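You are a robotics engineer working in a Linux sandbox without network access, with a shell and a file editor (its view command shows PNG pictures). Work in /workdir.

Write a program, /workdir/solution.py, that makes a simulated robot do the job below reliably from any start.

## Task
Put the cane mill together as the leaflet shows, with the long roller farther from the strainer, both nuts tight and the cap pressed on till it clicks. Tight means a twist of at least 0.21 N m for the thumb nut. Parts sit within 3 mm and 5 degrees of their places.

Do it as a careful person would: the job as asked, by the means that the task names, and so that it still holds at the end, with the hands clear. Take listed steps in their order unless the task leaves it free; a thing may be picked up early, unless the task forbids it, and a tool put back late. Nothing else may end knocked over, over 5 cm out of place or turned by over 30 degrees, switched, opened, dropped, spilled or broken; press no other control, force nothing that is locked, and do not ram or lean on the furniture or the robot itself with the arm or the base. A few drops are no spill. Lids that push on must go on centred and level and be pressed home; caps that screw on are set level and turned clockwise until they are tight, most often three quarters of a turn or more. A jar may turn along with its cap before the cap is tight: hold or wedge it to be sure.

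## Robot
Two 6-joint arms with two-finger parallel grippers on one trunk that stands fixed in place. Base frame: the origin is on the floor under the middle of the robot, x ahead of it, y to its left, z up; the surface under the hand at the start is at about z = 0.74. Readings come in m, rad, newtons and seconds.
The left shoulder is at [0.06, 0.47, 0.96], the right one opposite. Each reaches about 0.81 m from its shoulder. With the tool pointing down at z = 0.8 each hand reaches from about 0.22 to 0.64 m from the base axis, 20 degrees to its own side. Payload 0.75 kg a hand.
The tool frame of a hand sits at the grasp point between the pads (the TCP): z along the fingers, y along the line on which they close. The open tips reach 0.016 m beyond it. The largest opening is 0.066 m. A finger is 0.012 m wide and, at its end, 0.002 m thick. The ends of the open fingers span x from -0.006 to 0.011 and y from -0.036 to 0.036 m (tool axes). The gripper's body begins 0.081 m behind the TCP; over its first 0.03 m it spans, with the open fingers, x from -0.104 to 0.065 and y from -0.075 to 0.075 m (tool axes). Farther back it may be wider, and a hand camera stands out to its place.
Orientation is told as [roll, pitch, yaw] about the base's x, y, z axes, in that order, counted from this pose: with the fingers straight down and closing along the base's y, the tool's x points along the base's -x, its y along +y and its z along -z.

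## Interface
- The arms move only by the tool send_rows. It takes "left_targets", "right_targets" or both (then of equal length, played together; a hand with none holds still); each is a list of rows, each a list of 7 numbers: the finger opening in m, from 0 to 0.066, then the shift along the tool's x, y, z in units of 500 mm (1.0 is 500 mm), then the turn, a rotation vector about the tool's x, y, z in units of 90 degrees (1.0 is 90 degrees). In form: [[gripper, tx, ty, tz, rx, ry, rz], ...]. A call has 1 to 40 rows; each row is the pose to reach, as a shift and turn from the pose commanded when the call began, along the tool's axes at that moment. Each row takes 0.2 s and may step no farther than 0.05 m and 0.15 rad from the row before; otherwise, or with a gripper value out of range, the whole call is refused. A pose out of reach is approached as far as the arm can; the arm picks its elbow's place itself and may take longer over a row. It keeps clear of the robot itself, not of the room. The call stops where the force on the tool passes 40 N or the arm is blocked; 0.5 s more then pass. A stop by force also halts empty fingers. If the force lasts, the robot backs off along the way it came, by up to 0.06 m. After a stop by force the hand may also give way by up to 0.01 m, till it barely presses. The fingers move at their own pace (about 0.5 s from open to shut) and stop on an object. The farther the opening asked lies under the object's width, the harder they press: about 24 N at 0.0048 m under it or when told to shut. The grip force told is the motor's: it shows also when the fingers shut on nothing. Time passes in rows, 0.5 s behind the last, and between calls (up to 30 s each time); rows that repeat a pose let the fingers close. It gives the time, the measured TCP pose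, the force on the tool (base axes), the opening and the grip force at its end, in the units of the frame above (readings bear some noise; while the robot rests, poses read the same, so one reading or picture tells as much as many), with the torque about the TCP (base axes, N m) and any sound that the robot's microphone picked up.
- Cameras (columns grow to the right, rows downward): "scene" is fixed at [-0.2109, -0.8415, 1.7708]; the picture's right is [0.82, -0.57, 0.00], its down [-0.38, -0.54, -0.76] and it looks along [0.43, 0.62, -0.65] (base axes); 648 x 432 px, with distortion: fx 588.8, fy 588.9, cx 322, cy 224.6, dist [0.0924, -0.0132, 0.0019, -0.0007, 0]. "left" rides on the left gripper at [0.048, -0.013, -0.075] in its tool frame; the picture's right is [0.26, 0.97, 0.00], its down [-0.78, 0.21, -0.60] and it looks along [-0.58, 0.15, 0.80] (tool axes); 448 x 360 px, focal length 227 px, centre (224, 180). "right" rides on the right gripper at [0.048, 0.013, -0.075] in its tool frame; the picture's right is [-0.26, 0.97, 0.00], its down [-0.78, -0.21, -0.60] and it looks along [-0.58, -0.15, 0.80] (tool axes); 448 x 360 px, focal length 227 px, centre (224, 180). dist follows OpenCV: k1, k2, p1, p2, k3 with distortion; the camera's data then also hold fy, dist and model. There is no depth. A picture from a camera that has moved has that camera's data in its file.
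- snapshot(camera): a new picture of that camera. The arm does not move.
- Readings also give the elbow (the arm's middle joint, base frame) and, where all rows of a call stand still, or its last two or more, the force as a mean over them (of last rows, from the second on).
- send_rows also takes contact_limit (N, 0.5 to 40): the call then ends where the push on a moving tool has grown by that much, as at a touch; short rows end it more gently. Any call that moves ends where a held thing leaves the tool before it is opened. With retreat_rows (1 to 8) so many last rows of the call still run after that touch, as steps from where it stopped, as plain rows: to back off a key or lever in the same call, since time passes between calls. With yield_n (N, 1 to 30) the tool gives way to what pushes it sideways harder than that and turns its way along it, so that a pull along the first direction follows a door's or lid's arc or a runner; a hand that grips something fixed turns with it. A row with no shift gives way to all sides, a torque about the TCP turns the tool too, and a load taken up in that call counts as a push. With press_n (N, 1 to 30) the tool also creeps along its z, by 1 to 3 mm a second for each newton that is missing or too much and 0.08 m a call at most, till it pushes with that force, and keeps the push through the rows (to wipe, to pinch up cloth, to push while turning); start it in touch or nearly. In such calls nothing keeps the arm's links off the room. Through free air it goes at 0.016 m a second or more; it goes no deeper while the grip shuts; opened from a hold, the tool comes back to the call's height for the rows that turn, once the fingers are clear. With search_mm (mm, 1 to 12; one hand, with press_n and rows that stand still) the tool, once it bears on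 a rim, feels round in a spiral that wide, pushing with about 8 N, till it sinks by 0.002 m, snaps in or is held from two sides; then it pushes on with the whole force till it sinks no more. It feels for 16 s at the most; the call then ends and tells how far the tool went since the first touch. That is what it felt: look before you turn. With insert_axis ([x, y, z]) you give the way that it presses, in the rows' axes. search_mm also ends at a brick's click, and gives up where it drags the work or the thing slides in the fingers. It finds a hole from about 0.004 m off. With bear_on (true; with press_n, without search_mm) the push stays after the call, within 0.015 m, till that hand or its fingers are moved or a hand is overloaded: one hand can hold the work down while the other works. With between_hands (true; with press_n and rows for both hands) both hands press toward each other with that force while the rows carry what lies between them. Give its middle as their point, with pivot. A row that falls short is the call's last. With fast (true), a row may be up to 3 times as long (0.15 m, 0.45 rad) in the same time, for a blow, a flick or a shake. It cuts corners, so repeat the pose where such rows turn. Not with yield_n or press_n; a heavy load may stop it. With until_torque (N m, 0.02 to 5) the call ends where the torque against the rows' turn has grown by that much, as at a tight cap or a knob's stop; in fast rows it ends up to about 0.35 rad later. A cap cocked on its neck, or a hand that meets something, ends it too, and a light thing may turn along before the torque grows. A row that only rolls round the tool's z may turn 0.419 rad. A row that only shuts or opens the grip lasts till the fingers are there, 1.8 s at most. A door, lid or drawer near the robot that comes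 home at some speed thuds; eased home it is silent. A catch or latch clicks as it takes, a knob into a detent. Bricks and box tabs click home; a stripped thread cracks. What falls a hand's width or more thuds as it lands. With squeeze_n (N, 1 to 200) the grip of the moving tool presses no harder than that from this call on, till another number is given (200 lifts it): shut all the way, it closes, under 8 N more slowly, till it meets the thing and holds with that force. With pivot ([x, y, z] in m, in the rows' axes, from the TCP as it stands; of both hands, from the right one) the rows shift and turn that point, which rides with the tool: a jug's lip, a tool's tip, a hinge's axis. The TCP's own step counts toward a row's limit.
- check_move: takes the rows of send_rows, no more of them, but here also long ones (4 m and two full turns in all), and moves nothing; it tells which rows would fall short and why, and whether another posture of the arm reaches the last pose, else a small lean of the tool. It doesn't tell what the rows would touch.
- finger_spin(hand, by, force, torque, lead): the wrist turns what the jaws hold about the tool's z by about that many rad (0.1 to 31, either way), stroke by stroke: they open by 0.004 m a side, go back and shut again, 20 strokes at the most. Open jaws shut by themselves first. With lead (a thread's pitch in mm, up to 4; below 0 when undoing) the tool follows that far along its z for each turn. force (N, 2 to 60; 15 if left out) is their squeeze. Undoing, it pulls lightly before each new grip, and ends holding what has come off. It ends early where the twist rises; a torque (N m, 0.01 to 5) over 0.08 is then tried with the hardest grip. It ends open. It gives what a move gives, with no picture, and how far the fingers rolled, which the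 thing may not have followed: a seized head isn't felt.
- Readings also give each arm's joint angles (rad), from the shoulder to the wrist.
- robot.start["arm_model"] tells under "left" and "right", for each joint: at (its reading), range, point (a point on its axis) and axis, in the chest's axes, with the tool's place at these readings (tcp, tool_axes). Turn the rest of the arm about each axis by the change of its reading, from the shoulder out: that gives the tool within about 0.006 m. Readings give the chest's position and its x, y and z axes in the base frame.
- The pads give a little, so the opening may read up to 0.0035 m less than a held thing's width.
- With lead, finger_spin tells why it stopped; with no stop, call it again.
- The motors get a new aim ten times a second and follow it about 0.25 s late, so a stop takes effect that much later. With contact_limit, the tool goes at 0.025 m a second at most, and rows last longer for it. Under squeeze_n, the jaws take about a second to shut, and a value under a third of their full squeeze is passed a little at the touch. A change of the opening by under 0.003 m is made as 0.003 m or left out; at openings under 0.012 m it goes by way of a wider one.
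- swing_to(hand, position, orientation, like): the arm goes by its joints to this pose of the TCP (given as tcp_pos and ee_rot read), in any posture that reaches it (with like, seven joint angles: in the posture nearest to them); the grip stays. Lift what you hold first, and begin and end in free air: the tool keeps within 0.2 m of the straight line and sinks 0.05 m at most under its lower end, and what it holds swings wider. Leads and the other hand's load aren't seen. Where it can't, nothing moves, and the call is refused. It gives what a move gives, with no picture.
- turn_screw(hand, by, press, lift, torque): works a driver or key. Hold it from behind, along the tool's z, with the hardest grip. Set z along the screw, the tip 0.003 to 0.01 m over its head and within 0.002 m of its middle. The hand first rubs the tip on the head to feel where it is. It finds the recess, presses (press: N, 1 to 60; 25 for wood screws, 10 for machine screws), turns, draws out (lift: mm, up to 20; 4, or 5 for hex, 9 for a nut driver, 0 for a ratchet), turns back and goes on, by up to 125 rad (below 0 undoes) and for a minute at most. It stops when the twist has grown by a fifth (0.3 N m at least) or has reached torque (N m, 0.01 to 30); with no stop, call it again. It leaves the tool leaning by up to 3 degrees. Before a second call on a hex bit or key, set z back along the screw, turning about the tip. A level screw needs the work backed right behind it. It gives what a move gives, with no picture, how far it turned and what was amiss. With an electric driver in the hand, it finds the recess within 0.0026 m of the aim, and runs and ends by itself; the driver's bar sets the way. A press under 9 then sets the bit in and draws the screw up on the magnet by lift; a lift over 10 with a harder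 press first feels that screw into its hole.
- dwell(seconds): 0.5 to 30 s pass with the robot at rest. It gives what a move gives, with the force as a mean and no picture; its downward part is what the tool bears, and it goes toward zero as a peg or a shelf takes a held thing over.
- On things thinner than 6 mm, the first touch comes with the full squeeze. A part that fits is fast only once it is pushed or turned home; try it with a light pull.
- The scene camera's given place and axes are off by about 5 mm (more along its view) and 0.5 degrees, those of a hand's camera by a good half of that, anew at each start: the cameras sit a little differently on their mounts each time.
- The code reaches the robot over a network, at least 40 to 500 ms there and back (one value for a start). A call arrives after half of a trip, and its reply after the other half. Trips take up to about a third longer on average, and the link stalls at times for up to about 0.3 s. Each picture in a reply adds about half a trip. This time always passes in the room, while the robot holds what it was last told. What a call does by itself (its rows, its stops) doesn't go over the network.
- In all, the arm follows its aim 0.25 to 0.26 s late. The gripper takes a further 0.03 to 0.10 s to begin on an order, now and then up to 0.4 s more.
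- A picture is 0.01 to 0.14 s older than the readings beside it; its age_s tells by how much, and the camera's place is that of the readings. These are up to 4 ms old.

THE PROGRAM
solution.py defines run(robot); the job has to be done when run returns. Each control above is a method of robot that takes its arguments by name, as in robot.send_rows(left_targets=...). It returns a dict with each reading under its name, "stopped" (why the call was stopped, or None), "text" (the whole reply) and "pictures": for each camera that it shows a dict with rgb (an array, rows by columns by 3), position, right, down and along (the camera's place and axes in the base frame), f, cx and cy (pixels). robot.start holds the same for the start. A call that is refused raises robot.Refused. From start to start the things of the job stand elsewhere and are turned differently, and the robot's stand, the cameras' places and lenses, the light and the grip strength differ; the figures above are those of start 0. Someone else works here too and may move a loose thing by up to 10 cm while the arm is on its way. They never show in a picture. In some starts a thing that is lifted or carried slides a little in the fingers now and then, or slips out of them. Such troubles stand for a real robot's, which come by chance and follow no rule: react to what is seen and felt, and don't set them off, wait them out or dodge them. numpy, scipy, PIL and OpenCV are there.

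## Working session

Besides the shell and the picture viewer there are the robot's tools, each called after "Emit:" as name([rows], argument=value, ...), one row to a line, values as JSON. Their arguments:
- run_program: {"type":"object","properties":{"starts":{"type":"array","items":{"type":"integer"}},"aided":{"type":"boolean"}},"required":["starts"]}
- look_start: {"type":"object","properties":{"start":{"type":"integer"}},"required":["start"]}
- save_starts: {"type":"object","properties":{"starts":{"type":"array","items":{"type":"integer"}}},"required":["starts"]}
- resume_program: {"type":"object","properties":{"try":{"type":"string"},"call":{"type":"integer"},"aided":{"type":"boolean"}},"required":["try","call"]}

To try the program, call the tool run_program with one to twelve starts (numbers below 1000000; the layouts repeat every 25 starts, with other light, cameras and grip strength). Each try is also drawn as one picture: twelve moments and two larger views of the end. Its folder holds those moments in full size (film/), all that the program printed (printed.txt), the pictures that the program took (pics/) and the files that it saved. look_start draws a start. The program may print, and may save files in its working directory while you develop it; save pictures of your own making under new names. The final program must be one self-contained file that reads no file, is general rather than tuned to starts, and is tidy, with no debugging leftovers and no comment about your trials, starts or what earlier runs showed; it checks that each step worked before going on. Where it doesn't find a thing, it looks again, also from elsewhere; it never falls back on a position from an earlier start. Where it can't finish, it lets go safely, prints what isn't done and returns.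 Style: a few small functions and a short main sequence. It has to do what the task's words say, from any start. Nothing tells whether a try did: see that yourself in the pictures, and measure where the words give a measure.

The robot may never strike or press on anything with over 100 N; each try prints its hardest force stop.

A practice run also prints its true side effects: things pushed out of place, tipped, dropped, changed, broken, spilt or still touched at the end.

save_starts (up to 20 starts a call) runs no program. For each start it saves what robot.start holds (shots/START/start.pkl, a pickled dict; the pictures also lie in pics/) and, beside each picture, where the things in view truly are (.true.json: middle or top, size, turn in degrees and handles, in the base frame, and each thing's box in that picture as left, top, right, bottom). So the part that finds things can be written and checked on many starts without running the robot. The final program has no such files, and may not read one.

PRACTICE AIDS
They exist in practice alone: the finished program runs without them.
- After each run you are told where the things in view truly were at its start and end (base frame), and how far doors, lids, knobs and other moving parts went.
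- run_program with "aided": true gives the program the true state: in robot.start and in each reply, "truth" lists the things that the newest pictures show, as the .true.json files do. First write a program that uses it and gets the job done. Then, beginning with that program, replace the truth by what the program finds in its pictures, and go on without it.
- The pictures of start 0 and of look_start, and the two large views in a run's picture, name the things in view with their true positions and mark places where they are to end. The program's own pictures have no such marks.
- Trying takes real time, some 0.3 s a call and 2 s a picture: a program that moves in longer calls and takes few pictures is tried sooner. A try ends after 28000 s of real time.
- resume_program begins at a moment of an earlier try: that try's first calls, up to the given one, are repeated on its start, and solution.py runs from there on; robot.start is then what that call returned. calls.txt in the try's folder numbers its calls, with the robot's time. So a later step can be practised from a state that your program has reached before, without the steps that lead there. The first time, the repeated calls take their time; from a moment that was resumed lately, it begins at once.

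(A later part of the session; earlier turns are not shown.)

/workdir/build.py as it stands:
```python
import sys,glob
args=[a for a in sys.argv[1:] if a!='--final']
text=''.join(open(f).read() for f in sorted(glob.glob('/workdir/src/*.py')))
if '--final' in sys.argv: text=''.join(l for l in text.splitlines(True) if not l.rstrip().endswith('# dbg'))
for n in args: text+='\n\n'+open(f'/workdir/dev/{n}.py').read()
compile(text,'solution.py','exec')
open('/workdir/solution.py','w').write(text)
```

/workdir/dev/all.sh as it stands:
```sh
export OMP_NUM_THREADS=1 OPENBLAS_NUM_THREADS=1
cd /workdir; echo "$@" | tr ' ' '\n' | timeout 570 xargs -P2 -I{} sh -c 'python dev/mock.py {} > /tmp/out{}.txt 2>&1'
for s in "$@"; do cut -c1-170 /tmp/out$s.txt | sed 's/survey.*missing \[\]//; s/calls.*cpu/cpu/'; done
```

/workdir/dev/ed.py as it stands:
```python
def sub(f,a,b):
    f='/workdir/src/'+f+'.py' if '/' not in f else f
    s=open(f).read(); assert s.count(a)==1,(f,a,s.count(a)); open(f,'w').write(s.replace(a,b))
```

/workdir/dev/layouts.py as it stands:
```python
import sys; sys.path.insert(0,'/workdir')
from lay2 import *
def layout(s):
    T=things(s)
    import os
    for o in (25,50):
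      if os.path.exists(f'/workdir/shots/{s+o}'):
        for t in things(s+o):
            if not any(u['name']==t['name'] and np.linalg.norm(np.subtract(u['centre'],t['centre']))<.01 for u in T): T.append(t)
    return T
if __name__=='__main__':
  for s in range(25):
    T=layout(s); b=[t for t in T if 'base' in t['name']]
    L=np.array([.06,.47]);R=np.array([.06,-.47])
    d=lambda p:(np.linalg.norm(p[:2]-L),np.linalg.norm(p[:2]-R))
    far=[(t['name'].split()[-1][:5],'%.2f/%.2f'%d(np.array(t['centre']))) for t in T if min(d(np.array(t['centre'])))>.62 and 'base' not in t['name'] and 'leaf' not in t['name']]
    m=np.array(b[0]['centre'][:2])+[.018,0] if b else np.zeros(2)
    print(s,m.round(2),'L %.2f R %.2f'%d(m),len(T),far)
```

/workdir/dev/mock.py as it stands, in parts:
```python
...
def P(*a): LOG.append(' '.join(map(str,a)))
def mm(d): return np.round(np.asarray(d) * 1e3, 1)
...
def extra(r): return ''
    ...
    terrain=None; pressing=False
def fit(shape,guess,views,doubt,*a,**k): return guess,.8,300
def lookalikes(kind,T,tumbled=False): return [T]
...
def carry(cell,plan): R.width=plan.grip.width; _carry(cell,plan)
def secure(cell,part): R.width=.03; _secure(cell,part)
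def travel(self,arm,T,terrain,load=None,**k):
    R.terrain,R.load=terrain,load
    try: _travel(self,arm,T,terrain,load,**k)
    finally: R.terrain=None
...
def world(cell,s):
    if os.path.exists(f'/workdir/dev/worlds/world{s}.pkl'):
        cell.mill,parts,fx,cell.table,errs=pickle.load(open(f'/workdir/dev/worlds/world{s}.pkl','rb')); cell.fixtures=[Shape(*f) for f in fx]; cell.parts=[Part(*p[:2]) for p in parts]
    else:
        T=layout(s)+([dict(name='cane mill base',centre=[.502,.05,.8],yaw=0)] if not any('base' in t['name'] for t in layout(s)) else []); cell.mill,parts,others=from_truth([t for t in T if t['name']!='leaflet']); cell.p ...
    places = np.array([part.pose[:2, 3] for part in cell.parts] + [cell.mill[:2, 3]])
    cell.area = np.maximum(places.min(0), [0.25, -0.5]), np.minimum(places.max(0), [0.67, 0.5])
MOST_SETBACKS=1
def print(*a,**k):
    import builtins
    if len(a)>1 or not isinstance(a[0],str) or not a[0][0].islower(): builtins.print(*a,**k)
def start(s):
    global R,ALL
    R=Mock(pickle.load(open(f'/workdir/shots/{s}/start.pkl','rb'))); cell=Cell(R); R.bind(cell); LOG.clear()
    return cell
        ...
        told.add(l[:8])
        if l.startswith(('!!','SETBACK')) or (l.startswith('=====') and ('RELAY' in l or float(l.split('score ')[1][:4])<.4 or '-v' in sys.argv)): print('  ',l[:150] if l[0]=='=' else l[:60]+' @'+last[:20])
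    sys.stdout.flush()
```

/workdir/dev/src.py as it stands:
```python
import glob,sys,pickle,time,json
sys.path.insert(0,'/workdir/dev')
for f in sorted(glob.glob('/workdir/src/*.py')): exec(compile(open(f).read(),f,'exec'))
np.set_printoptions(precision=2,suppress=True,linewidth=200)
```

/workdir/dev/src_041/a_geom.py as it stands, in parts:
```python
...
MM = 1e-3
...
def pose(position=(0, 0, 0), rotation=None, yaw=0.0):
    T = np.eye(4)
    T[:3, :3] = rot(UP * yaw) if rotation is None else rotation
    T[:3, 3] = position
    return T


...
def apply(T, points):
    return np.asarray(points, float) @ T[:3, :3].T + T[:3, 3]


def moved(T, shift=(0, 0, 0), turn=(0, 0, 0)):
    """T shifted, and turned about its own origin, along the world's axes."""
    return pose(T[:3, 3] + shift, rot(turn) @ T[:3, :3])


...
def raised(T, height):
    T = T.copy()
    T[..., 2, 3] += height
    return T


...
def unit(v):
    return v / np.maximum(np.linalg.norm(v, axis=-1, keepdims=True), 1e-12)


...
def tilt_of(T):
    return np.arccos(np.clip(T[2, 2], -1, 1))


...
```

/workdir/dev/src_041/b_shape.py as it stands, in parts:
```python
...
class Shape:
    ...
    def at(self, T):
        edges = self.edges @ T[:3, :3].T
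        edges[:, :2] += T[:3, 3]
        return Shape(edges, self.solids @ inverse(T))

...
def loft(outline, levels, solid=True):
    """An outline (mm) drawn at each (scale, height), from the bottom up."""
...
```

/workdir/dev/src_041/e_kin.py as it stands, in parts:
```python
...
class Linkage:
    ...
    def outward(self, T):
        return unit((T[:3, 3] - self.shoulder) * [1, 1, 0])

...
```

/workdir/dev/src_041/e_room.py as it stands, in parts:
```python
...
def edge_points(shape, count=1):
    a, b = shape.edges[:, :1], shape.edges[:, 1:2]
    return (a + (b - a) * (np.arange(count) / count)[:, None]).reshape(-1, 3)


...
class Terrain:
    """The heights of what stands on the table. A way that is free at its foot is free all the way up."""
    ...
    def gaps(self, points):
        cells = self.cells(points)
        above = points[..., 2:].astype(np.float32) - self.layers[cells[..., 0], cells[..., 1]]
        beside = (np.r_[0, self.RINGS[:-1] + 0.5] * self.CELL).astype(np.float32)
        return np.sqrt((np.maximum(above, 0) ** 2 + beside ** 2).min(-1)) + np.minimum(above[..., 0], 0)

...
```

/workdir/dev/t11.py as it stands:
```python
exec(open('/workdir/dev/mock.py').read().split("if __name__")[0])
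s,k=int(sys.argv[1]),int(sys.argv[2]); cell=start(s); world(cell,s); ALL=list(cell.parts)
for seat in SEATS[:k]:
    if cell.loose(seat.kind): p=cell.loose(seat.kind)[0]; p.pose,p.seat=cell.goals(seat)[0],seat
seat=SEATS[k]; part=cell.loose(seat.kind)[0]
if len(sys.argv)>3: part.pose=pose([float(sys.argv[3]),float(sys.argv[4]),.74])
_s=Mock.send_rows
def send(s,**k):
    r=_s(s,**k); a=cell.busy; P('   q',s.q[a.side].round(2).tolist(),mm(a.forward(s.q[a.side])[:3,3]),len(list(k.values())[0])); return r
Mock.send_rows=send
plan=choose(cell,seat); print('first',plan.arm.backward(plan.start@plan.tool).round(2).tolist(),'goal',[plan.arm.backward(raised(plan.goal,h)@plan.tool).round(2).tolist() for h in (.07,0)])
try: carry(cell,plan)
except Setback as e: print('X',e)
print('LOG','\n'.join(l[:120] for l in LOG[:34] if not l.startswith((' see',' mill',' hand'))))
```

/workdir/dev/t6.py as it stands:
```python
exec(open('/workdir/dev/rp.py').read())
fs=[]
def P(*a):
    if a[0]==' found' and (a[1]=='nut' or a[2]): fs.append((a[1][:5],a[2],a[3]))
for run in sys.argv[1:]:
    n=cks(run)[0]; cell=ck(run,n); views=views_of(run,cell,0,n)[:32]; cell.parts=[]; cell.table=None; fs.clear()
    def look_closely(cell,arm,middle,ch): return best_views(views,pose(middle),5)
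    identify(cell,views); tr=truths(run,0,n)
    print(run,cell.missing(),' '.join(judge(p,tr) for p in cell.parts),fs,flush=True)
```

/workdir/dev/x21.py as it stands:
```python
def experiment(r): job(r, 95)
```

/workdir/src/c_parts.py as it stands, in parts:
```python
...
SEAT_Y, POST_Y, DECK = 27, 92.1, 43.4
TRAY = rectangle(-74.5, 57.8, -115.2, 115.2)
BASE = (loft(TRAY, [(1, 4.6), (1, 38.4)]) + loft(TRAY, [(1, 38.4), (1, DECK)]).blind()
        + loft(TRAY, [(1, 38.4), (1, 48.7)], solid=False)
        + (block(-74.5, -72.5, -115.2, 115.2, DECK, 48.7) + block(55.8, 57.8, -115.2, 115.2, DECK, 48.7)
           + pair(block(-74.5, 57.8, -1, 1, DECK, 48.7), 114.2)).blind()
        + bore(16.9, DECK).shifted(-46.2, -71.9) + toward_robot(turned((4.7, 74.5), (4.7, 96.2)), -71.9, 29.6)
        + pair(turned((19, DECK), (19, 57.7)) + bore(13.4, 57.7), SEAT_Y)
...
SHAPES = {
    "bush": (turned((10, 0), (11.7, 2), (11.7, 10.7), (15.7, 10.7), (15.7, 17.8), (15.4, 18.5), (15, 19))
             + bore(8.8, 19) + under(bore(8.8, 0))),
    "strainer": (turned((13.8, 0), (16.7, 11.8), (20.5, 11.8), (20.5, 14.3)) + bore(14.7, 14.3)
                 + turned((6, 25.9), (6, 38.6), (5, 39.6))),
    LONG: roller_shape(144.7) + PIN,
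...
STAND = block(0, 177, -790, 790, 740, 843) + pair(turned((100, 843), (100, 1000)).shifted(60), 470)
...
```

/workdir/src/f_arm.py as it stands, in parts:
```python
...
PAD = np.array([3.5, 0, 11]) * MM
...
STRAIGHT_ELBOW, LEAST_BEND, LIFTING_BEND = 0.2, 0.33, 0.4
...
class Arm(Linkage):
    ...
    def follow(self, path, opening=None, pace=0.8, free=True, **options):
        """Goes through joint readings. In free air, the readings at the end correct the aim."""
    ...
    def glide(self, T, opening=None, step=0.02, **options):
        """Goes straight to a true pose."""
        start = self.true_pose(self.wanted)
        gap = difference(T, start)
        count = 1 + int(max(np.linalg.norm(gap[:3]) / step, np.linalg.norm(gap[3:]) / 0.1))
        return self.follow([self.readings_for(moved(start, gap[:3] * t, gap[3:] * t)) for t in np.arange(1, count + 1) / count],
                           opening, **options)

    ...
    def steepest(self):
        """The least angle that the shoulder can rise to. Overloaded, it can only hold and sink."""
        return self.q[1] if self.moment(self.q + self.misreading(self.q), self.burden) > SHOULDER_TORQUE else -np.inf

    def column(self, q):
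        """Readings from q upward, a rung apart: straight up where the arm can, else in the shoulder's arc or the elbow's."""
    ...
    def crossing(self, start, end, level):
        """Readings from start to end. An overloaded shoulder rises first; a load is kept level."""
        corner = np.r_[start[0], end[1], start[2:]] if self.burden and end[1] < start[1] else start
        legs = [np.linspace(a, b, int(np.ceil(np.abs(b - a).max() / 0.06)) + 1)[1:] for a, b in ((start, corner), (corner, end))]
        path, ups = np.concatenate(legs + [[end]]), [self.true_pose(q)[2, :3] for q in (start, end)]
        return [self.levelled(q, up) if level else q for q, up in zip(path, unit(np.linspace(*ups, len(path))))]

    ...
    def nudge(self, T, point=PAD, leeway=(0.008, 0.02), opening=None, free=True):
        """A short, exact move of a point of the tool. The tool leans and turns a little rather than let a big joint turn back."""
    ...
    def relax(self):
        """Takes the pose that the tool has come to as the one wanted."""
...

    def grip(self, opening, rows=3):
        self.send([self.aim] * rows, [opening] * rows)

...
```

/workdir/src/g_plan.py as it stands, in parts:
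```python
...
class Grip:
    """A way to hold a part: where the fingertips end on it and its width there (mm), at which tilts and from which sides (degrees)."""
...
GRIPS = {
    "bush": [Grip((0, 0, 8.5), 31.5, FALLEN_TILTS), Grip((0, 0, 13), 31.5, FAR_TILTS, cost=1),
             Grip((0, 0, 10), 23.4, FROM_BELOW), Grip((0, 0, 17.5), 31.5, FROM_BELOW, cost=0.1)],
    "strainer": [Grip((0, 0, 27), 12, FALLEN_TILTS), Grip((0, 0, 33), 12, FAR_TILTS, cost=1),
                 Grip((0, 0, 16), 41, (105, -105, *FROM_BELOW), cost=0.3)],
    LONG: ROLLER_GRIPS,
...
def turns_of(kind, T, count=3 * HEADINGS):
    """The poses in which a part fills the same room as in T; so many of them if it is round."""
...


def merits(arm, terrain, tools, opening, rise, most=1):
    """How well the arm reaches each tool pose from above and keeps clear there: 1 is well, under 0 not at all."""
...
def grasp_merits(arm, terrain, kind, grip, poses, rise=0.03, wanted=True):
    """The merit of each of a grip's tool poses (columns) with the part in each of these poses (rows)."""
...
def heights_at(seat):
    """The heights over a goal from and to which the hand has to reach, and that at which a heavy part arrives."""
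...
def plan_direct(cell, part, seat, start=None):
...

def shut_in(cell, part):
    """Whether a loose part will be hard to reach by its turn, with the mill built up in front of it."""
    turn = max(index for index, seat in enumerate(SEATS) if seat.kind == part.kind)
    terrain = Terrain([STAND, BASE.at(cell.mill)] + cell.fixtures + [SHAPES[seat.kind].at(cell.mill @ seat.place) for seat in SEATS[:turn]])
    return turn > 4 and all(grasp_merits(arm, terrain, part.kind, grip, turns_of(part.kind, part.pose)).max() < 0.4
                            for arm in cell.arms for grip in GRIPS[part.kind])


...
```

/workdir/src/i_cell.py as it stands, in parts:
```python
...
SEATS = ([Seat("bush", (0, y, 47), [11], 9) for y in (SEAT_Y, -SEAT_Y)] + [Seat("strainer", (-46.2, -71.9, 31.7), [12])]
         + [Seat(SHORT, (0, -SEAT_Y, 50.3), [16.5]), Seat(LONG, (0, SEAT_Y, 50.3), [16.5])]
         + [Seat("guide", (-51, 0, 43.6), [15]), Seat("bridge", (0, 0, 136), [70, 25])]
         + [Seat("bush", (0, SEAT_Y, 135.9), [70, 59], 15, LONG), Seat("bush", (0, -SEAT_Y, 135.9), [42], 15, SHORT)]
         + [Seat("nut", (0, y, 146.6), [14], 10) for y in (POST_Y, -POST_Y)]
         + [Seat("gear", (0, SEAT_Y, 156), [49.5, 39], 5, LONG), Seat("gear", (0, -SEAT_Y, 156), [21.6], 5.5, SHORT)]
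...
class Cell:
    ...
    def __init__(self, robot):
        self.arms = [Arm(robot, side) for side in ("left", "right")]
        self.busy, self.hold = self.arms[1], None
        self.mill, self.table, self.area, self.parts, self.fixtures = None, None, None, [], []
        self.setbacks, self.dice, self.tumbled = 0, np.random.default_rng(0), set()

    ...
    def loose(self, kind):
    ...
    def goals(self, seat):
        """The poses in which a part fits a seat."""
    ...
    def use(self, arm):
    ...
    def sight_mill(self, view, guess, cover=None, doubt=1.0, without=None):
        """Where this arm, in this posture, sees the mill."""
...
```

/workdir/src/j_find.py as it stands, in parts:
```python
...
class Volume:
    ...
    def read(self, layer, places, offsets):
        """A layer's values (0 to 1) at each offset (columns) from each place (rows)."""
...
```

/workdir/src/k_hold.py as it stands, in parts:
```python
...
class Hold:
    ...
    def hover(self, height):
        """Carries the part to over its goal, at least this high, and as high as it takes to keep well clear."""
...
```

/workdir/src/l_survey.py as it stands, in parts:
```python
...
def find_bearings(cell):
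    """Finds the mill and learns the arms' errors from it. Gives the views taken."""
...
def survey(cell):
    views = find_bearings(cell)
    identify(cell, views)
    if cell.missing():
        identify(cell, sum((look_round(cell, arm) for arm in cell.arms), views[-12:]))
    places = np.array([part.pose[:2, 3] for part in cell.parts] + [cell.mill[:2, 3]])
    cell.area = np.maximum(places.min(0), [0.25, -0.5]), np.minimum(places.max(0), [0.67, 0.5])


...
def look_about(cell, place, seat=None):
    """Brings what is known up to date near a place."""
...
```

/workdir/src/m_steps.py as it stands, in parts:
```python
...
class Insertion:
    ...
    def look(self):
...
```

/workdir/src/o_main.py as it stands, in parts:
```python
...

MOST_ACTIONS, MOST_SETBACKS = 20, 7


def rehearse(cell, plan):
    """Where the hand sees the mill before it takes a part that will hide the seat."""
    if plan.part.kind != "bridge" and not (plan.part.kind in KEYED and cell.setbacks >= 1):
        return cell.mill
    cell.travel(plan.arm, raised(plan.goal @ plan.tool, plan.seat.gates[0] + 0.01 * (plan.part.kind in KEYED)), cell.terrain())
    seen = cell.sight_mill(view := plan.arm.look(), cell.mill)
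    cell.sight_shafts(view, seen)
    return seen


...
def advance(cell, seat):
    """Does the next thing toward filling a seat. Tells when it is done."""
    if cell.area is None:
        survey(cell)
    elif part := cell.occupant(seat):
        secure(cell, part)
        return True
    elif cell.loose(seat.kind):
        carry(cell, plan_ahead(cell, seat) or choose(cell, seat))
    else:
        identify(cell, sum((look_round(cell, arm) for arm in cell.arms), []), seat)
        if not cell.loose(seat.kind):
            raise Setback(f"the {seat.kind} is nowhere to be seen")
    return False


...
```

```bash
cd /workdir; grep -n -A14 "def levelled" src/e_kin.py; python - <<'E'
import sys; sys.path.insert(0,'dev')
from ed import sub
sub('f_arm','''    def crossing(self, start, end, level):
        """Readings from start to end. An overloaded shoulder rises first; a load is kept level."""
        corner = np.r_[start[0], end[1], start[2:]] if self.burden and end[1] < start[1] else start
        legs = [np.linspace(a, b, int(np.ceil(np.abs(b - a).max() / 0.06)) + 1)[1:] for a, b in ((start, corner), (corner, end))]
''','''    def crossing(self, start, end, level, swerve):
        """Readings from start to end. A burdened shoulder rises first, a load is kept level, and the wrist may turn off to one side."""
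        corners = [np.r_[start[0], end[1], start[2:]] if self.burden and end[1] < start[1] else start]
        corners += [np.r_[start[0] + swerve, q[1:]] for q in (corners[0], end) if swerve]
        legs = [np.linspace(a, b, int(np.ceil(np.abs(b - a).max() / 0.06)) + 1)[1:] for a, b in zip([start] + corners, corners + [end])]
''')
sub('f_arm','''        for i, j in itertools.product(rungs, rungs):
            risk = up_risks[:i + 1].sum() + down_risks[:j + 1].sum()
            if all(risk < way[0] for way in ways):
                across = self.crossing(up[i], down[j], load is not None)
''','''        for swerve, i, j in itertools.product((0, 0.35, -0.35) if self.burden else (0,), rungs, rungs):
            risk = up_risks[:i + 1].sum() + down_risks[:j + 1].sum() + 4 * bool(swerve)
            if all(risk < way[0] for way in ways):
                across = self.crossing(up[i], down[j], load is not None, swerve)
''')
sub('g_plan','(last[:, 1] - steepest[:, None]) / 0.04)','(last[:, 1] - steepest[:, None]) / 0.08)')
E
time python dev/t10.py 24 6| cut -c1-220; python dev/t10.py 24 0 6| cut -c1-220
```

```text
124:    def levelled(self, q, up):
125-        """These readings with the wrist turned so that a direction of the tool points up, where the wrist allows."""
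126-        wrist = self.true_pose(q) @ pose(-self.hand * UP)
127-        level = self.backward(moved(wrist, turn=shortest_turn(wrist[:3, :3] @ up, UP)) @ pose(self.hand * UP)) - self.misreading(q)
128-        return level if level[4] > 0.1 and np.abs(level - q).max() < 1.3 and np.abs(level).max() < 3.05 else q
mill [519.5 -47.4] part [680.3 122.8 740.6] 162.0
direct None
left score 1.01 hazard 3.56 w 33 tilt 47 goal [ 314.2 -211.3] q0 [-0.56, 1.13, 0.92, 0.57, 0.35, -0.72] 
  M [11.2 11.4 11.6 11.6 11.6 11.7 11.7 11.7 11.7 11.7 11.7 11.7 11.7 11.5 11.4] 
  cl [  0.  45.  78. 121. 131.  22.  -5. -11.  10.  40.  47.  46.  31.  23.   0.] 
  risk [ 5.  0.  0.  0.  0.  0. 10. 21.  1.  0.  0.  0.  0.  0.  5.] 
  el [92. 76. 60. 44. 40. 40. 40. 40. 40. 40. 40. 41. 57. 73. 79.]
left score 1.00 hazard 0.40 w 33 tilt 47 goal [314.2  58.7] q0 [-0.56, 1.13, 0.92, 0.57, 0.35, -0.72] 
  M [11.2 11.4 11.5 11.5 11.5 11.5 11.6 11.6 11.6 11.6 11.6 11.6 11.6 11.5 11.5 11.4 11.3 11.2 11.1 11.  10.9 10.8 10.6 10.5 10.4 10.3 10.2 10.2 10.2 10.2 10.2 10.2 10.2 10.2 10.2 10.   9.9] 
  cl [  0.  45.  68.  68.  68.  70.  73.  77.  80.  84.  87.  91.  94.  98.  92.  90.  88.  89.  92.  96.  99. 103. 106. 110. 114. 117. 121. 110.  26.  17.  42.  42.  77.  66.  39.  14.   0.] 
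  risk [5. 0. 0. 0. 0. 0. 0. 0. 0. 0. 0. 0. 0. 0. 0. 0. 0. 0. 0. 0. 0. 0. 0. 0. 0. 0. 0. 0. 0. 1. 0. 0. 0. 0. 0. 1. 5.] 
  el [92. 76. 68. 68. 68. 67. 66. 64. 63. 62. 61. 59. 58. 57. 56. 54. 53. 52. 51. 49. 48. 47. 46. 44. 43. 42. 41. 40. 40. 40. 40. 40. 40. 44. 55. 71. 77.]
relay 0.1733894787068133  relay 329 first 0.23 onward 1.09 sequel 1.09 0.6 [314.2  58.7]
mill [519.5 -47.4] part [680.3 122.8 740.6] 162.0
direct None
left score 0.96 hazard 0.45 w 33 tilt 47 goal [314.2  58.7] q0 [-0.56, 1.13, 0.92, 0.57, 0.35, -0.72] 
  M [11.2 11.4 11.5 11.5 11.5 11.5 11.6 11.6 11.6 11.6 11.6 11.6 11.6 11.5 11.5 11.4 11.3 11.2 11.1 11.  10.9 10.8 10.6 10.5 10.4 10.3 10.2 10.2 10.2 10.2 10.2 10.2 10.2 10.2 10.2 10.   9.9] 
  cl [-1. 22. 56. 68. 68. 70. 73. 77. 80. 84. 87. 91. 94. 98. 92. 79. 70. 63. 60. 66. 76. 80. 87. 74. 66. 64. 65. 67. 26. 17. 42. 42. 94. 82. 44. 14.  0.] 
  risk [6. 0. 0. 0. 0. 0. 0. 0. 0. 0. 0. 0. 0. 0. 0. 0. 0. 0. 0. 0. 0. 0. 0. 0. 0. 0. 0. 0. 0. 1. 0. 0. 0. 0. 0. 1. 5.] 
  el [92. 76. 68. 68. 68. 67. 66. 64. 63. 62. 61. 59. 58. 57. 56. 54. 53. 52. 51. 49. 48. 47. 46. 44. 43. 42. 41. 40. 40. 40. 40. 40. 40. 44. 55. 71. 77.]
left score 0.95 hazard 1.71 w 33 tilt 47 goal [ 314.2 -211.3] q0 [-0.56, 1.13, 0.92, 0.57, 0.35, -0.72] 
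  M [11.2 11.4 11.6 11.6 11.6 11.7 11.7 11.7 11.7 11.7 11.7 11.7 11.7 11.5 11.4] 
  cl [ -1.  22.  61. 105. 115.  26.   5.  -6.  10.  40.  47.  46.  31.  23.   0.] 
  risk [ 6.  0.  0.  0.  0.  0.  3. 11.  1.  0.  0.  0.  0.  0.  5.] 
  el [92. 76. 60. 44. 40. 40. 40. 40. 40. 40. 40. 41. 57. 73. 79.]
relay 0.07481882059121107  relay 93 first 0.10 onward 1.09 sequel 1.09 0.51 [314.2  58.7]
real	0m12.542s
user	0m12.650s
sys	0m0.092s
```

```bash
cd /workdir; python - <<'E'
import sys; sys.argv=['x']
exec(open('/workdir/dev/mock.py').read().split("if __name__")[0])
def ease(cell,mill,k):
    seat=SEATS[k]; drop,rise,_=heights_at(seat)
    terrain=Terrain([BASE.at(mill)]+[SHAPES[s.kind].at(mill@s.place) for s in SEATS[:k]])
    return max(grasp_merits(arm,terrain,seat.kind,grip,raised(turns_of(seat.kind,mill@seat.place,24)[:1 if seat.kind=='guide' else 99],drop),rise-drop).max() for arm in cell.arms for grip in GRIPS[seat.kind])
seen=set()
for s in range(25):
    cell=start(s); world(cell,s); key=tuple(np.round(cell.mill[:2,3]/.05*2))
    if key in seen: continue
    seen.add(key); print(s,mm(cell.mill[:2,3]),[round(ease(cell,cell.mill,k),2) for k in (4,5,6,7,8,11,12,13,14)])
cell=start(19); world(cell,19)
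for a in range(120,241,20):
    d=.04*np.array([np.cos(np.radians(a)),np.sin(np.radians(a)),0]); print(a,round(ease(cell,moved(cell.mill,d),6),2))
E
```

```text
0 [472.5  -3.1] [np.float64(1.0), np.float64(1.0), np.float64(1.0), np.float64(1.0), np.float64(1.0), np.float64(1.0), np.float64(1.0), np.float64(1.0), np.float64(1.0)]
1 [521.8  -4.5] [np.float64(1.0), np.float64(1.0), np.float64(0.96), np.float64(1.0), np.float64(1.0), np.float64(1.0), np.float64(1.0), np.float64(1.0), np.float64(1.0)]
3 [516.6 -45.1] [np.float64(1.0), np.float64(1.0), np.float64(1.0), np.float64(1.0), np.float64(1.0), np.float64(1.0), np.float64(1.0), np.float64(1.0), np.float64(1.0)]
5 [ 419.  -100.5] [np.float64(1.0), np.float64(1.0), np.float64(1.0), np.float64(1.0), np.float64(1.0), np.float64(1.0), np.float64(1.0), np.float64(1.0), np.float64(1.0)]
7 [470. -50.] [np.float64(1.0), np.float64(1.0), np.float64(1.0), np.float64(1.0), np.float64(1.0), np.float64(1.0), np.float64(1.0), np.float64(1.0), np.float64(1.0)]
8 [420. 100.] [np.float64(1.0), np.float64(1.0), np.float64(1.0), np.float64(1.0), np.float64(1.0), np.float64(1.0), np.float64(1.0), np.float64(1.0), np.float64(1.0)]
9 [470.  50.] [np.float64(1.0), np.float64(1.0), np.float64(1.0), np.float64(1.0), np.float64(1.0), np.float64(1.0), np.float64(1.0), np.float64(1.0), np.float64(1.0)]
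11 [ 514.1 -100.6] [np.float64(1.0), np.float64(1.0), np.float64(1.0), np.float64(1.0), np.float64(1.0), np.float64(1.0), np.float64(1.0), np.float64(1.0), np.float64(1.0)]
12 [425.2   2.4] [np.float64(1.0), np.float64(1.0), np.float64(1.0), np.float64(1.0), np.float64(1.0), np.float64(1.0), np.float64(1.0), np.float64(1.0), np.float64(1.0)]
16 [420. 200.] [np.float64(1.0), np.float64(1.0), np.float64(1.0), np.float64(1.0), np.float64(1.0), np.float64(1.0), np.float64(1.0), np.float64(1.0), np.float64(1.0)]
18 [469.9 -97.8] [np.float64(1.0), np.float64(1.0), np.float64(1.0), np.float64(1.0), np.float64(1.0), np.float64(1.0), np.float64(1.0), np.float64(1.0), np.float64(1.0)]
19 [568.5  -5. ] [np.float64(1.0), np.float64(1.0), np.float64(-0.85), np.float64(1.0), np.float64(1.0), np.float64(1.0), np.float64(1.0), np.float64(0.93), np.float64(1.0)]
20 [520.  50.] [np.float64(1.0), np.float64(1.0), np.float64(1.0), np.float64(1.0), np.float64(1.0), np.float64(1.0), np.float64(1.0), np.float64(1.0), np.float64(1.0)]
120 0.88
140 0.88
160 0.88
180 0.93
200 0.92
220 0.92
240 0.92
```

```bash
cd /workdir; python - <<'E'
import sys; sys.path.insert(0,'dev')
from ed import sub
sub('g_plan','''def shut_in(cell, part):
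    """Whether a loose part will be hard to reach by its turn, with the mill built up in front of it."""
    turn = max(index for index, seat in enumerate(SEATS) if seat.kind == part.kind)
    terrain = Terrain([STAND, BASE.at(cell.mill)] + cell.fixtures + [SHAPES[seat.kind].at(cell.mill @ seat.place) for seat in SEATS[:turn]])
    return turn > 4 and all(grasp_merits(arm, terrain, part.kind, grip, turns_of(part.kind, part.pose)).max() < 0.4
                            for arm in cell.arms for grip in GRIPS[part.kind])
''','''def foreseen_merit(cell, turn, kind, poses, rise=0.03):
    """How well a part can be held in one of these poses once so many seats are filled."""
    terrain = Terrain([STAND, BASE.at(cell.mill)] + cell.fixtures + [SHAPES[seat.kind].at(cell.mill @ seat.place) for seat in SEATS[:turn]])
    return max(grasp_merits(arm, terrain, kind, grip, poses, rise).max() for arm in cell.arms for grip in GRIPS[kind])


def shut_in(cell, part):
    """Whether a loose part will be hard to reach by its turn, with the mill built up in front of it."""
    turn = max(index for index, seat in enumerate(SEATS) if seat.kind == part.kind)
    return turn > 4 and foreseen_merit(cell, turn, part.kind, turns_of(part.kind, part.pose)) < 0.4


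def too_far(cell):
    """Whether the mill stands so far off that the bridge could not be set on it."""
    turn, seat = next((index, seat) for index, seat in enumerate(SEATS) if seat.kind == "bridge")
    return foreseen_merit(cell, turn, seat.kind, raised(cell.goals(seat), seat.drop), seat.rise) < 0.4
''')
sub('o_main','''def rehearse(cell, plan):''','''def draw_nearer(cell):
    """Drags the bare mill by one of its bosses a little toward the shoulder on whose side there is more room."""
    terrain, neighbours, choices = cell.terrain(), Terrain(cell.fixtures + [part.shape for part in cell.parts]), []
    for arm in cell.arms:
        way = -arm.outward(cell.mill)
        end = moved(cell.mill, cell.first_place + DRAG * way - cell.mill[:3, 3])
        room = neighbours.gaps(apply(end, edge_points(loft(TRAY, [(1, 15), (1, 20)]), 30))).min()
        tools = pose(np.sign(way[1]) * SEAT_Y * MM * np.array([0, 1, 0])) @ BOSS_GRIP.tools
        scores = merits(arm, terrain, cell.mill @ tools, BOSS_GRIP.opening, 0.04, 0.6) - 0.3 * (cell.mill @ tools)[:, :3, 2] @ way
        choices.append((scores.max() + 60 * room, arm, tools[scores.argmax()], (end - cell.mill)[:3, 3]))
    _, arm, tool, shift = max(choices, key=lambda choice: choice[0])
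    P('===== DRAG', arm.side, mm(shift), 'score %.2f' % _, round(180 - np.degrees(tilt_of(tool))))  # dbg
    cell.use(arm)
    cell.travel(arm, raised(cell.mill @ tool, 0.04), terrain)
    grasp = cell.sight_mill(arm.look(), cell.mill) @ tool
    arm.glide(raised(grasp, 0.012), BOSS_GRIP.opening)
    arm.nudge(grasp)
    arm.grip(0, 4)
    start, pull, done = arm.tool, 0.0, 0.0
    while (rest := np.linalg.norm(shift) - done) > 0.004 and pull < done + 0.03 and arm.width > 0.03:
        pull += min(rest, 0.008)
        arm.glide(moved(start, pull * unit(shift)), step=0.002, free=False)
        done = (apply(arm.tool, PAD) - apply(start, PAD)) @ unit(shift)
        P('  pull', mm(pull), mm(apply(arm.tool, PAD) - apply(start, PAD)), mm(arm.width), extra(arm.reply))  # dbg
    cell.mill = moved(cell.mill, done * unit(shift))
    arm.relax()
    arm.grip(BOSS_GRIP.opening)
    arm.follow(arm.column(arm.q)[1:3])
    look_about(cell, cell.mill[:3, 3])


def rehearse(cell, plan):''')
sub('o_main','''MOST_ACTIONS, MOST_SETBACKS = 20, 7
''','''MOST_ACTIONS, MOST_SETBACKS = 20, 7
DRAG, BOSS_GRIP = 0.036, Grip((0, 0, 47), 38, (20, 28, 35, 41), range(0, 360, 15))
''')
sub('o_main','''    elif cell.loose(seat.kind):
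        carry''','''    elif seat is SEATS[0] and cell.setbacks < 2 and too_far(cell):
        cell.setbacks += 0.75
        draw_nearer(cell)
    elif cell.loose(seat.kind):
        carry''')
sub('l_survey','''    views = find_bearings(cell)
''','''    views = find_bearings(cell)
    cell.first_place = cell.mill[:3, 3]
''')
sub('i_cell','''        self.mill, self.table, self.area, self.parts, self.fixtures = None, None, None, [], []''','''        self.mill, self.first_place, self.table, self.area, self.parts, self.fixtures = None, None, None, None, [], []''')
sub('/workdir/dev/mock.py',"    places = np.array([part.pose","    cell.first_place=cell.mill[:3,3].copy()\n    places = np.array([part.pose")
sub('/workdir/dev/mock.py',"def secure(cell,part): R.width","_draw=draw_nearer\ndef draw_nearer(cell): R.width=.037; _draw(cell)\ndef secure(cell,part): R.width")
sub('/workdir/dev/mock.py',"('RELAY' in l or","('RELAY' in l or 'DRAG' in l or")
E
sh dev/all.sh 19 24 2 3 18 20 22 23 10 11; grep -A8 DRAG /tmp/mock19.txt
```

```text
## 19  sim 2087 cpu 55 MB 318
   ===== DRAG right [-26.6 -24.3   0. ] score 1.12 41
   !! close 3.7 5 9 @DRAG right [-26.6 -2
   SETBACK the short roller cannot be set in as it is held @short roller left se
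   ===== bridge left RELAY score 0.75 w 48.0 from [528.9 245.2 740.8] tilts [0, 0] t 821
## 24  sim 1930 cpu 89 MB 259
   ===== long roller left RELAY score 0.23 w 47.5 from [540.8 178.1 755.8] tilts [11, 80] t 511
   ===== bridge left RELAY score 0.17 w 33.0 from [680.3 122.8 740.6] tilts [47, 47] t 667
## 2  sim 1832 cpu 84 MB 260
   ===== short roller right RELAY score 0.59 w 15.6 from [640.1 -35.8 741. ] tilts [47, 47] t 457
## 3  sim 1854 cpu 52 MB 260
   ===== bridge left RELAY score 0.82 w 48.0 from [385.7 197.2 740.7] tilts [1, 0] t 625
## 18  sim 2103 cpu 95 MB 262
   ===== short roller left RELAY score 0.54 w 47.5 from [583.7 100.8 762.4] tilts [32, 30] t 242
   ===== guide right RELAY score 0.87 w 4.0 from [ 587.  -178.8  741. ] tilts [20, 20] t 456
   ===== bridge left RELAY score 0.00 w 48.0 from [397.  279.3 742.1] tilts [0, 0] t 686
   ===== bridge right RELAY score 0.68 w 33.0 from [356.2  85.  740. ] tilts [28, 28] t 806
## 20  sim 1911 cpu 50 MB 258
   ===== guide left RELAY score 0.00 w 52.0 from [664.  76. 740.] tilts [60, 60] t 235
   ===== guide left RELAY score 0.71 w 52.0 from [631.8 451.3 740. ] tilts [0, 0] t 614
## 22  sim 1849 cpu 38 MB 258
## 23  sim 1784 cpu 47 MB 258
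   !! overloaded 12.6 by 0.03 @long roller left sea
## 10  sim 1755 cpu 43 MB 259
## 11  sim 2168 cpu 90 MB 262
   SETBACK the short roller cannot be set in as it is held @short roller right s
   ===== long roller left RELAY score 0.59 w 47.5 from [554.9 110.5 752.6] tilts [46, 15] t 240
   ===== bridge left RELAY score 0.79 w 48.0 from [486.3 312.6 740.2] tilts [0, 0] t 738
   ===== nut left RELAY score 0.91 w 30.0 from [409.9 310.3 738.7] tilts [10, 10] t 1597
===== DRAG right [-26.6 -24.3   0. ] score 1.12 41
 travel risk 4.6 26 5
!! close 3.7 5 9
  pull 8.0 [-5.9 -5.4  0. ] 37.0 
  pull 16.0 [-11.8 -10.8   0. ] 37.0 
  pull 24.0 [-17.7 -16.2   0. ] 37.0 
  pull 32.0 [-23.6 -21.6   0. ] 37.0 
  pull 36.0 [-26.6 -24.3   0. ] 37.0 
 recheck mill [0. 0. 0. 0. 0. 0.] f 0.80 300
```

```bash
cd /workdir; python dev/t11.py 11 3 | cut -c1-200 | head -14; grep -A8 "===== short" /tmp/mock19.txt | head -30
```

```text
first [0.67, 1.05, 0.85, -0.49, 0.36, 0.59] goal [[0.93, 1.09, 0.36, -0.93, 1.87, 1.64], [0.93, 1.09, 0.59, -0.89, 1.72, 1.83]]
X the short roller cannot be set in as it is held
LOG ===== short roller right seat score 0.67 w 15.6 from [657.7 -39.3 739.8] tilts [53, 53] t 0.0
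 travel risk 0.5 23 1
   q [0.67, 0.92, 0.84, -0.37, 0.49, 0.45] [648.2 -44.3 917.2] 26
   q [0.67, 0.94, 0.87, -0.4, 0.45, 0.49] [648.2 -44.3 897.1] 5
   q [0.67, 1.03, 0.85, -0.47, 0.38, 0.57] [651.5 -42.  852.2] 7
   q [0.67, 1.05, 0.85, -0.49, 0.37, 0.59] [651.5 -42.  840.2] 8
 grasp err [ 0.   0.   0.  -0.4  0.9 -0.2]
   q [0.67, 1.05, 0.85, -0.49, 0.37, 0.59] [651.5 -42.  840.2] 4
 lift moment 13.8
   q [0.67, 1.05, 0.69, -0.35, 0.51, 0.44] [660.8 -34.5 886.8] 6
 goal merit -0.49
===== short roller left seat score 0.55 w 47.5 from [680.9  85.5 739.6] tilts [53, 53] t 245
 travel risk 0.4 26 1
 see [0. 0. 0. 0. 0. 0.] f 0.80
 see [0. 0. 0. 0. 0. 0.] f 0.80
 grasp err [-0.1  0.  -0.  -2.  -4.1  0.2]
 lift moment 13.7
 goal merit -0.32
SETBACK the short roller cannot be set in as it is held
 goal merit 0.68
--
===== short roller right seat score 1.53 w 47.5 from [401.5 -62.4 740. ] tilts [41, 41] t 547
 travel risk 0.6 30 1
 see [0. 0. 0. 0. 0. 0.] f 0.80
 see [0. 0. 0. 0. 0. 0.] f 0.80
 grasp err [ 0.   0.   0.  -0.1  0.1 -0.7]
 lift moment 10.9
 goal merit 1.10
 travel risk 1.7 12 5
 mill [0. 0. 0.] f 0.80 ERR [-3.2 -3.1 36.4 -1.2  0.6 -0.8]
```

```bash
cd /workdir; python - <<'E'
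import sys; sys.path.insert(0,'dev')
from ed import sub
sub('g_plan','''                worst = np.minimum(np.minimum.outer(here[:, k], there[:, k]), (last[:, 1] - steepest[:, None]) / 0.08)
''','''                arrival = np.minimum(there[:, k], (last[:, 2] - LIFTING_BEND) / 0.25)
                worst = np.minimum(np.minimum.outer(here[:, k], arrival), (last[:, 1] - steepest[:, None]) / 0.08)
''')
E
sh dev/all.sh 19 11 2 3 22 23 10 1 5 21 12; grep -h -A7 "===== .*roller" /tmp/mock{19,11,2,3,22,23,10,1,5,21,12}.txt | grep -E "=====|lift m|goal m" | tr '\n' ' ' | sed 's/===== /\n/g' | cut -c1-150
```

```text
## 19  sim 2052 cpu 78 MB 319
   ===== DRAG right [-26.6 -24.3   0. ] score 1.12 41
   !! close 3.7 5 9 @DRAG right [-26.6 -2
   ===== short roller left RELAY score 0.74 w 15.6 from [680.9  85.5 739.6] tilts [53, 53] t 245
   ===== bridge left RELAY score 0.75 w 48.0 from [528.9 245.2 740.8] tilts [0, 0] t 783
## 11  sim 2133 cpu 111 MB 262
   ===== short roller right RELAY score 0.73 w 15.6 from [657.7 -39.3 739.8] tilts [53, 53] t 440
   ===== long roller left RELAY score 0.59 w 47.5 from [554.9 110.5 752.6] tilts [46, 15] t 240
   ===== bridge left RELAY score 0.79 w 48.0 from [486.3 312.6 740.2] tilts [0, 0] t 700
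   ===== nut left RELAY score 0.91 w 30.0 from [409.9 310.3 738.7] tilts [10, 10] t 1560
## 2  sim 1843 cpu 89 MB 260
   ===== short roller right RELAY score 0.68 w 15.6 from [640.1 -35.8 741. ] tilts [47, 47] t 457
## 3  sim 1850 cpu 48 MB 260
   ===== bridge left RELAY score 0.82 w 48.0 from [385.7 197.2 740.7] tilts [1, 0] t 628
## 22  sim 1849 cpu 36 MB 258
## 23  sim 1784 cpu 44 MB 259
   !! overloaded 12.6 by 0.03 @long roller left sea
## 10  sim 1757 cpu 37 MB 258
## 1  sim 1830 cpu 41 MB 260
## 5  sim 1742 cpu 42 MB 260
## 21  sim 2011 cpu 71 MB 260
   ===== guide left RELAY score 0.84 w 52.0 from [366.2 143.5 738. ] tilts [10, 10] t 574
   ===== bridge left RELAY score 0.67 w 48.0 from [567.7 404.5 736.5] tilts [0, 0] t 707
## 12  sim 1799 cpu 63 MB 260
   ===== long roller left RELAY score 0.73 w 47.5 from [676.5 146.5 739.2] tilts [35, 35] t 538
   ===== guide left RELAY score 0.34 w 4.0 from [639.1  53.  741.1] tilts [41, 41] t 634

short roller left RELAY score 0.74 w 15.6 from [680.9  85.5 739.6] tilts [53, 53] t 245  lift moment 13.8  goal merit 0.65 
short roller right seat score 1.43 w 47.5 from [356.5 -62.4 740. ] tilts [41, 41] t 547  lift moment 10.8  goal merit 1.11 
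long roller left seat score 1.01 w 15.6 from [493.1 242.5 741. ] tilts [35, 35] t 597  lift moment 10.8  goal merit 1.00 
short roller right RELAY score 0.73 w 15.6 from [657.7 -39.3 739.8] tilts [53, 53] t 440  lift moment 13.8  goal merit 0.66 
short roller right seat score 1.54 w 47.5 from [ 562.8 -313.9  740. ] tilts [10, 10] t 485  lift moment 11.0  goal merit 1.12 
long roller left RELAY score 0.59 w 47.5 from [554.9 110.5 752.6] tilts [46, 15] t 240  lift moment 12.1  goal merit 1.33 
long roller left seat score 0.99 w 15.6 from [505.4 136.  763.7] tilts [37, 53] t 630  lift moment 9.5  goal merit 1.14 
short roller right RELAY score 0.68 w 15.6 from [640.1 -35.8 741. ] tilts [47, 47] t 457  lift moment 13.7  goal merit 0.61 
short roller right seat score 1.41 w 47.5 from [ 609.5 -340.8  740. ] tilts [41, 41] t 496  lift moment 11.3  goal merit 0.86 
long roller left seat score 1.08 w 15.6 from [478.9 287.9 738.6] tilts [28, 28] t 401  lift moment 10.4  goal merit 1.06 
short roller left seat score 1.41 w 47.5 from [396.5 389.6 739.1] tilts [47, 47] t 240  lift moment 8.7  goal merit 0.99 
long roller left seat score 1.01 w 15.6 from [681.1 228.4 738.2] tilts [41, 41] t 511  lift moment 12.6  goal merit 0.79 
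short roller left seat score 1.15 w 15.6 from [632. 164. 740.] tilts [41, 41] t 405  lift moment 12.4  goal merit 0.90 
long roller left seat score 1.08 w 15.6 from [664. 360. 740.] tilts [28, 28] t 502  lift moment 12.0  goal merit 1.05 
short roller left seat score 1.46 w 47.5 from [477. 407. 740.] tilts [35, 35] t 237  lift moment 10.2  goal merit 0.98 
long roller left seat score 0.63 w 15.6 from [621.  45. 740.] tilts [70, 70] t 509  lift moment 12.9  goal merit 0.42 
short roller left seat score 1.53 w 47.5 from [456. 367. 740.] tilts [20, 20] t 396  lift moment 9.5  goal merit 1.45 
long roller left seat score 1.11 w 15.6 from [277. 139. 740.] tilts [10, 10] t 518  lift moment 7.8  goal merit 1.20 
short roller left seat score 1.15 w 47.5 from [637.9 132.5 739.5] tilts [53, 53] t 414  lift moment 12.6  goal merit 0.83 
long roller left seat score 1.07 w 15.6 from [417.9 302.6 738.4] tilts [28, 28] t 512  lift moment 9.3  goal merit 1.06 
short roller left seat score 1.27 w 47.5 from [554.7 206.2 766.1] tilts [50, 40] t 238  lift moment 9.4  goal merit 0.95 
long roller left seat score 1.06 w 15.6 from [287.5 210.1 740.6] tilts [28, 28] t 522  lift moment 8.3  goal merit 1.01 
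short roller left seat score 1.37 w 47.5 from [396.3 252.5 738. ] tilts [47, 47] t 240  lift moment 8.2  goal merit 1.02 
long roller left seat score 0.87 w 15.6 from [580.9 259.2 763.1] tilts [44, 47] t 503  lift moment 8.6  goal merit 1.13 
short roller left seat score 1.27 w 47.5 from [425.6 215.2 773.7] tilts [50, 40] t 396  lift moment 7.6  goal merit 1.21 
long roller left RELAY score 0.73 w 47.5 from [676.5 146.5 739.2] tilts [35, 35] t 538  lift moment 13.6  goal merit 0.53 
long roller left seat score 1.07 w 15.6 from [610.  189.4 740. ] tilts [28, 28] t 581  lift moment 12.0  goal merit 1.06 
```

```bash
cd /workdir; python - <<'E'
import sys; sys.path.insert(0,'dev')
from ed import sub
sub('g_plan','''        spot, sequel = gaps.argmin(), plan_direct(cell, part, seat, plan.goal)
''','''        spot, sequel = gaps.argmin(), plan_direct(cell, part, seat, plan.goal)
        prospect = sequel.score if sequel else 0
''')
sub('g_plan',"'sequel %.2f' % (sequel.score if sequel else 0)","'sequel %.2f' % prospect")
sub('g_plan','''        if onward[spot] < (sequel.score if sequel else 0) + 0.4:
            break
        onward = np.where(gaps < 0.1, np.minimum(onward, sequel.score if sequel else 0), onward)
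    return plan._replace(score=max(0.75 * min(first[spot], onward[spot], plan.score), 0.02 * plan.score))''','''        if onward[spot] < prospect + 0.4:
            break
        onward = np.where(gaps < 0.1, np.minimum(onward, prospect), onward)
    return plan._replace(score=max(0.75 * min(first[spot], prospect, plan.score), 0.02 * plan.score))''')
sub('g_plan','plan.score < 0.5:','plan.score < 0.7:')
E
sh dev/all.sh 23 0 18 20 6 9; cat dev/rec.py; echo 'def experiment(r): job(r, 105, 5)' > dev/x21.py; ls dev/stop; cat dev/resume.txt; python build.py rec world aid x21
```

```text
## 23  sim 1805 cpu 46 MB 257
   ===== long roller left RELAY score 0.76 w 15.6 from [621.  45. 740.] tilts [48, 48] t 509
## 0  sim 1738 cpu 40 MB 258
   ===== nut right RELAY score 0.18 w 30.0 from [600.9  -9.4 738.1] tilts [44, 44] t 184
## 18  sim 2103 cpu 81 MB 261
   ===== short roller left RELAY score 0.54 w 47.5 from [583.7 100.8 762.4] tilts [32, 30] t 242
   ===== guide right RELAY score 0.80 w 4.0 from [ 587.  -178.8  741. ] tilts [20, 20] t 456
   ===== bridge left RELAY score 0.00 w 48.0 from [397.  279.3 742.1] tilts [0, 0] t 686
   ===== bridge right RELAY score 0.68 w 33.0 from [356.2  85.  740. ] tilts [28, 28] t 806
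## 20  sim 1911 cpu 41 MB 258
   ===== guide left RELAY score 0.00 w 52.0 from [664.  76. 740.] tilts [60, 60] t 235
   ===== guide left RELAY score 0.71 w 52.0 from [631.8 451.3 740. ] tilts [0, 0] t 614
## 6  sim 1694 cpu 38 MB 258
## 9  sim 1795 cpu 42 MB 259
   ===== bridge left RELAY score 0.75 w 33.0 from [453. 323. 740.] tilts [0, 0] t 617
import pickle, time, traceback, os
np.set_printoptions(precision=1, suppress=True, linewidth=200)
class Recorder:
    def __init__(s, robot):
        s.robot, s.start, s.Refused = robot, robot.start, robot.Refused; s.first = 0
        s.log = [('start', {}, s.slim(robot.start))]; s.truth = robot.start.get('truth', []); s.last = robot.start; s.views = []
    @property
    def n(s): return s.first + len(s.log) - 1
    def slim(s, r):
        d = {a: b for a, b in r.items() if a != 'pictures'}
        d['pictures'] = {c: {a: b for a, b in p.items() if a != 'rgb'} for c, p in r['pictures'].items()}
        return d
    def __getattr__(s, n):
        def call(**k):
            r = getattr(s.robot, n)(**k)
            s.log.append((n, k, s.slim(r))); s.truth = r.get('truth', s.truth)
            if 'left_tcp_pos' in r: s.last = r
            return r
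        return call
    def save(s):
        open('first.txt', 'w').write(str(s.first))
        pickle.dump(s.log, open('log.pkl', 'wb')); pickle.dump(s.views, open('views.pkl', 'wb'))
class Dump(pickle.Pickler):
    def persistent_id(s, o):
        if isinstance(o, Recorder): return ('robot',)
        if isinstance(o, type) and globals().get(o.__name__) is o: return ('class', o.__name__)
        if isinstance(o, Grip): return next(('grip', k, g.index(o)) for k, g in GRIPS.items() if o in g)
        if isinstance(o, Seat): return ('seat', SEATS.index(o))
class Undump(pickle.Unpickler):
    def persistent_load(s, p): return ROBOT if p[0] == 'robot' else globals()[p[1]] if p[0] == 'class' else SEATS[p[1]] if p[0] == 'seat' else GRIPS[p[1]][p[2]]
def checkpoint(label, **state):
    Dump(open(f'ck_{ROBOT.n}.pkl', 'wb')).dump(state); P('#ck', label)
def resumed():
    if 'arm_model' in ROBOT.start and ROBOT.start.get('time_s', 1) == 0: return None
    d, n, *at = open('/workdir/dev/resume.txt').read().split(); ROBOT.first = int(at[0] if at else n)
    return Undump(open(f'/workdir/runs/{d}/ck_{n}.pkl', 'rb')).load()
def P(*a): print(ROBOT.n, *a, file=open('dbg.txt', 'a'))
def extra(r): return [l for l in r['text'].split('\n') if not l.startswith(('left_', 'right_', 'left joints', 'right joints', 'truth', 'chest', 'time', 'stops so'))] or ''
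def mm(d): return np.round(np.asarray(d) * 1e3, 1)
def run(robot):
    global ROBOT
    ROBOT = r = Recorder(robot); t = time.time(); c = time.process_time()
    try: experiment(r)
    except Exception: print(traceback.format_exc()[-500:]); P(traceback.format_exc())
    r.save(); print('calls', r.n, 'real s', round(time.time() - t), 'cpu', round(time.process_time() - c))
033_start6 596 700
ls: cannot access 'dev/stop': No such file or directory
```

```bash
cd /workdir; sed 's/^Cell.sight_turn=.*//; s/^def lookalikes.*//' dev/mock.py > /tmp/mock_b.py; sed -i 's/^def fit(shape,guess,views,doubt,\*a,\*\*k): return guess,.8,300/def fit(shape,guess,views,doubt,*a,**k): return guess,.8-.01*abs(yaw_of(guess)),300/' /tmp/mock_b.py; (OMP_NUM_THREADS=1 python /tmp/mock_b.py 7 | cut -c1-200 | head -12) & OMP_NUM_THREADS=1 python dev/t6.py 041_start{24,3} | cut -c1-400; wait
```

```text
## 7 survey 232s views [6, 6] missing [] sim 1808 calls 502 pics 156 cpu 45 MB 259
041_start24 [] bridg:4 crank:3 gear:3 gear:3 bush:3 bush:3 bush:3 bush:2 cap:4 strai:4 short:4 guide:5 nut:1 nut:2 long :3(t70/70) [('nut', False, 'f 0.78'), ('nut', False, 'f 0.77'), ('long ', True, 'f 0.59')]
041_start3 [] bridg:9 crank:6 bush:7 bush:4 bush:5 cap:5 strai:7 short:9 long :9 guide:5 nut:8 nut:3 bush:3 gear:3 gear:7 [('nut', False, 'f 0.61'), ('nut', False, 'f 0.62'), ('gear', True, 'f 0.47'), ('gear', True, 'f 0.48')]
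```

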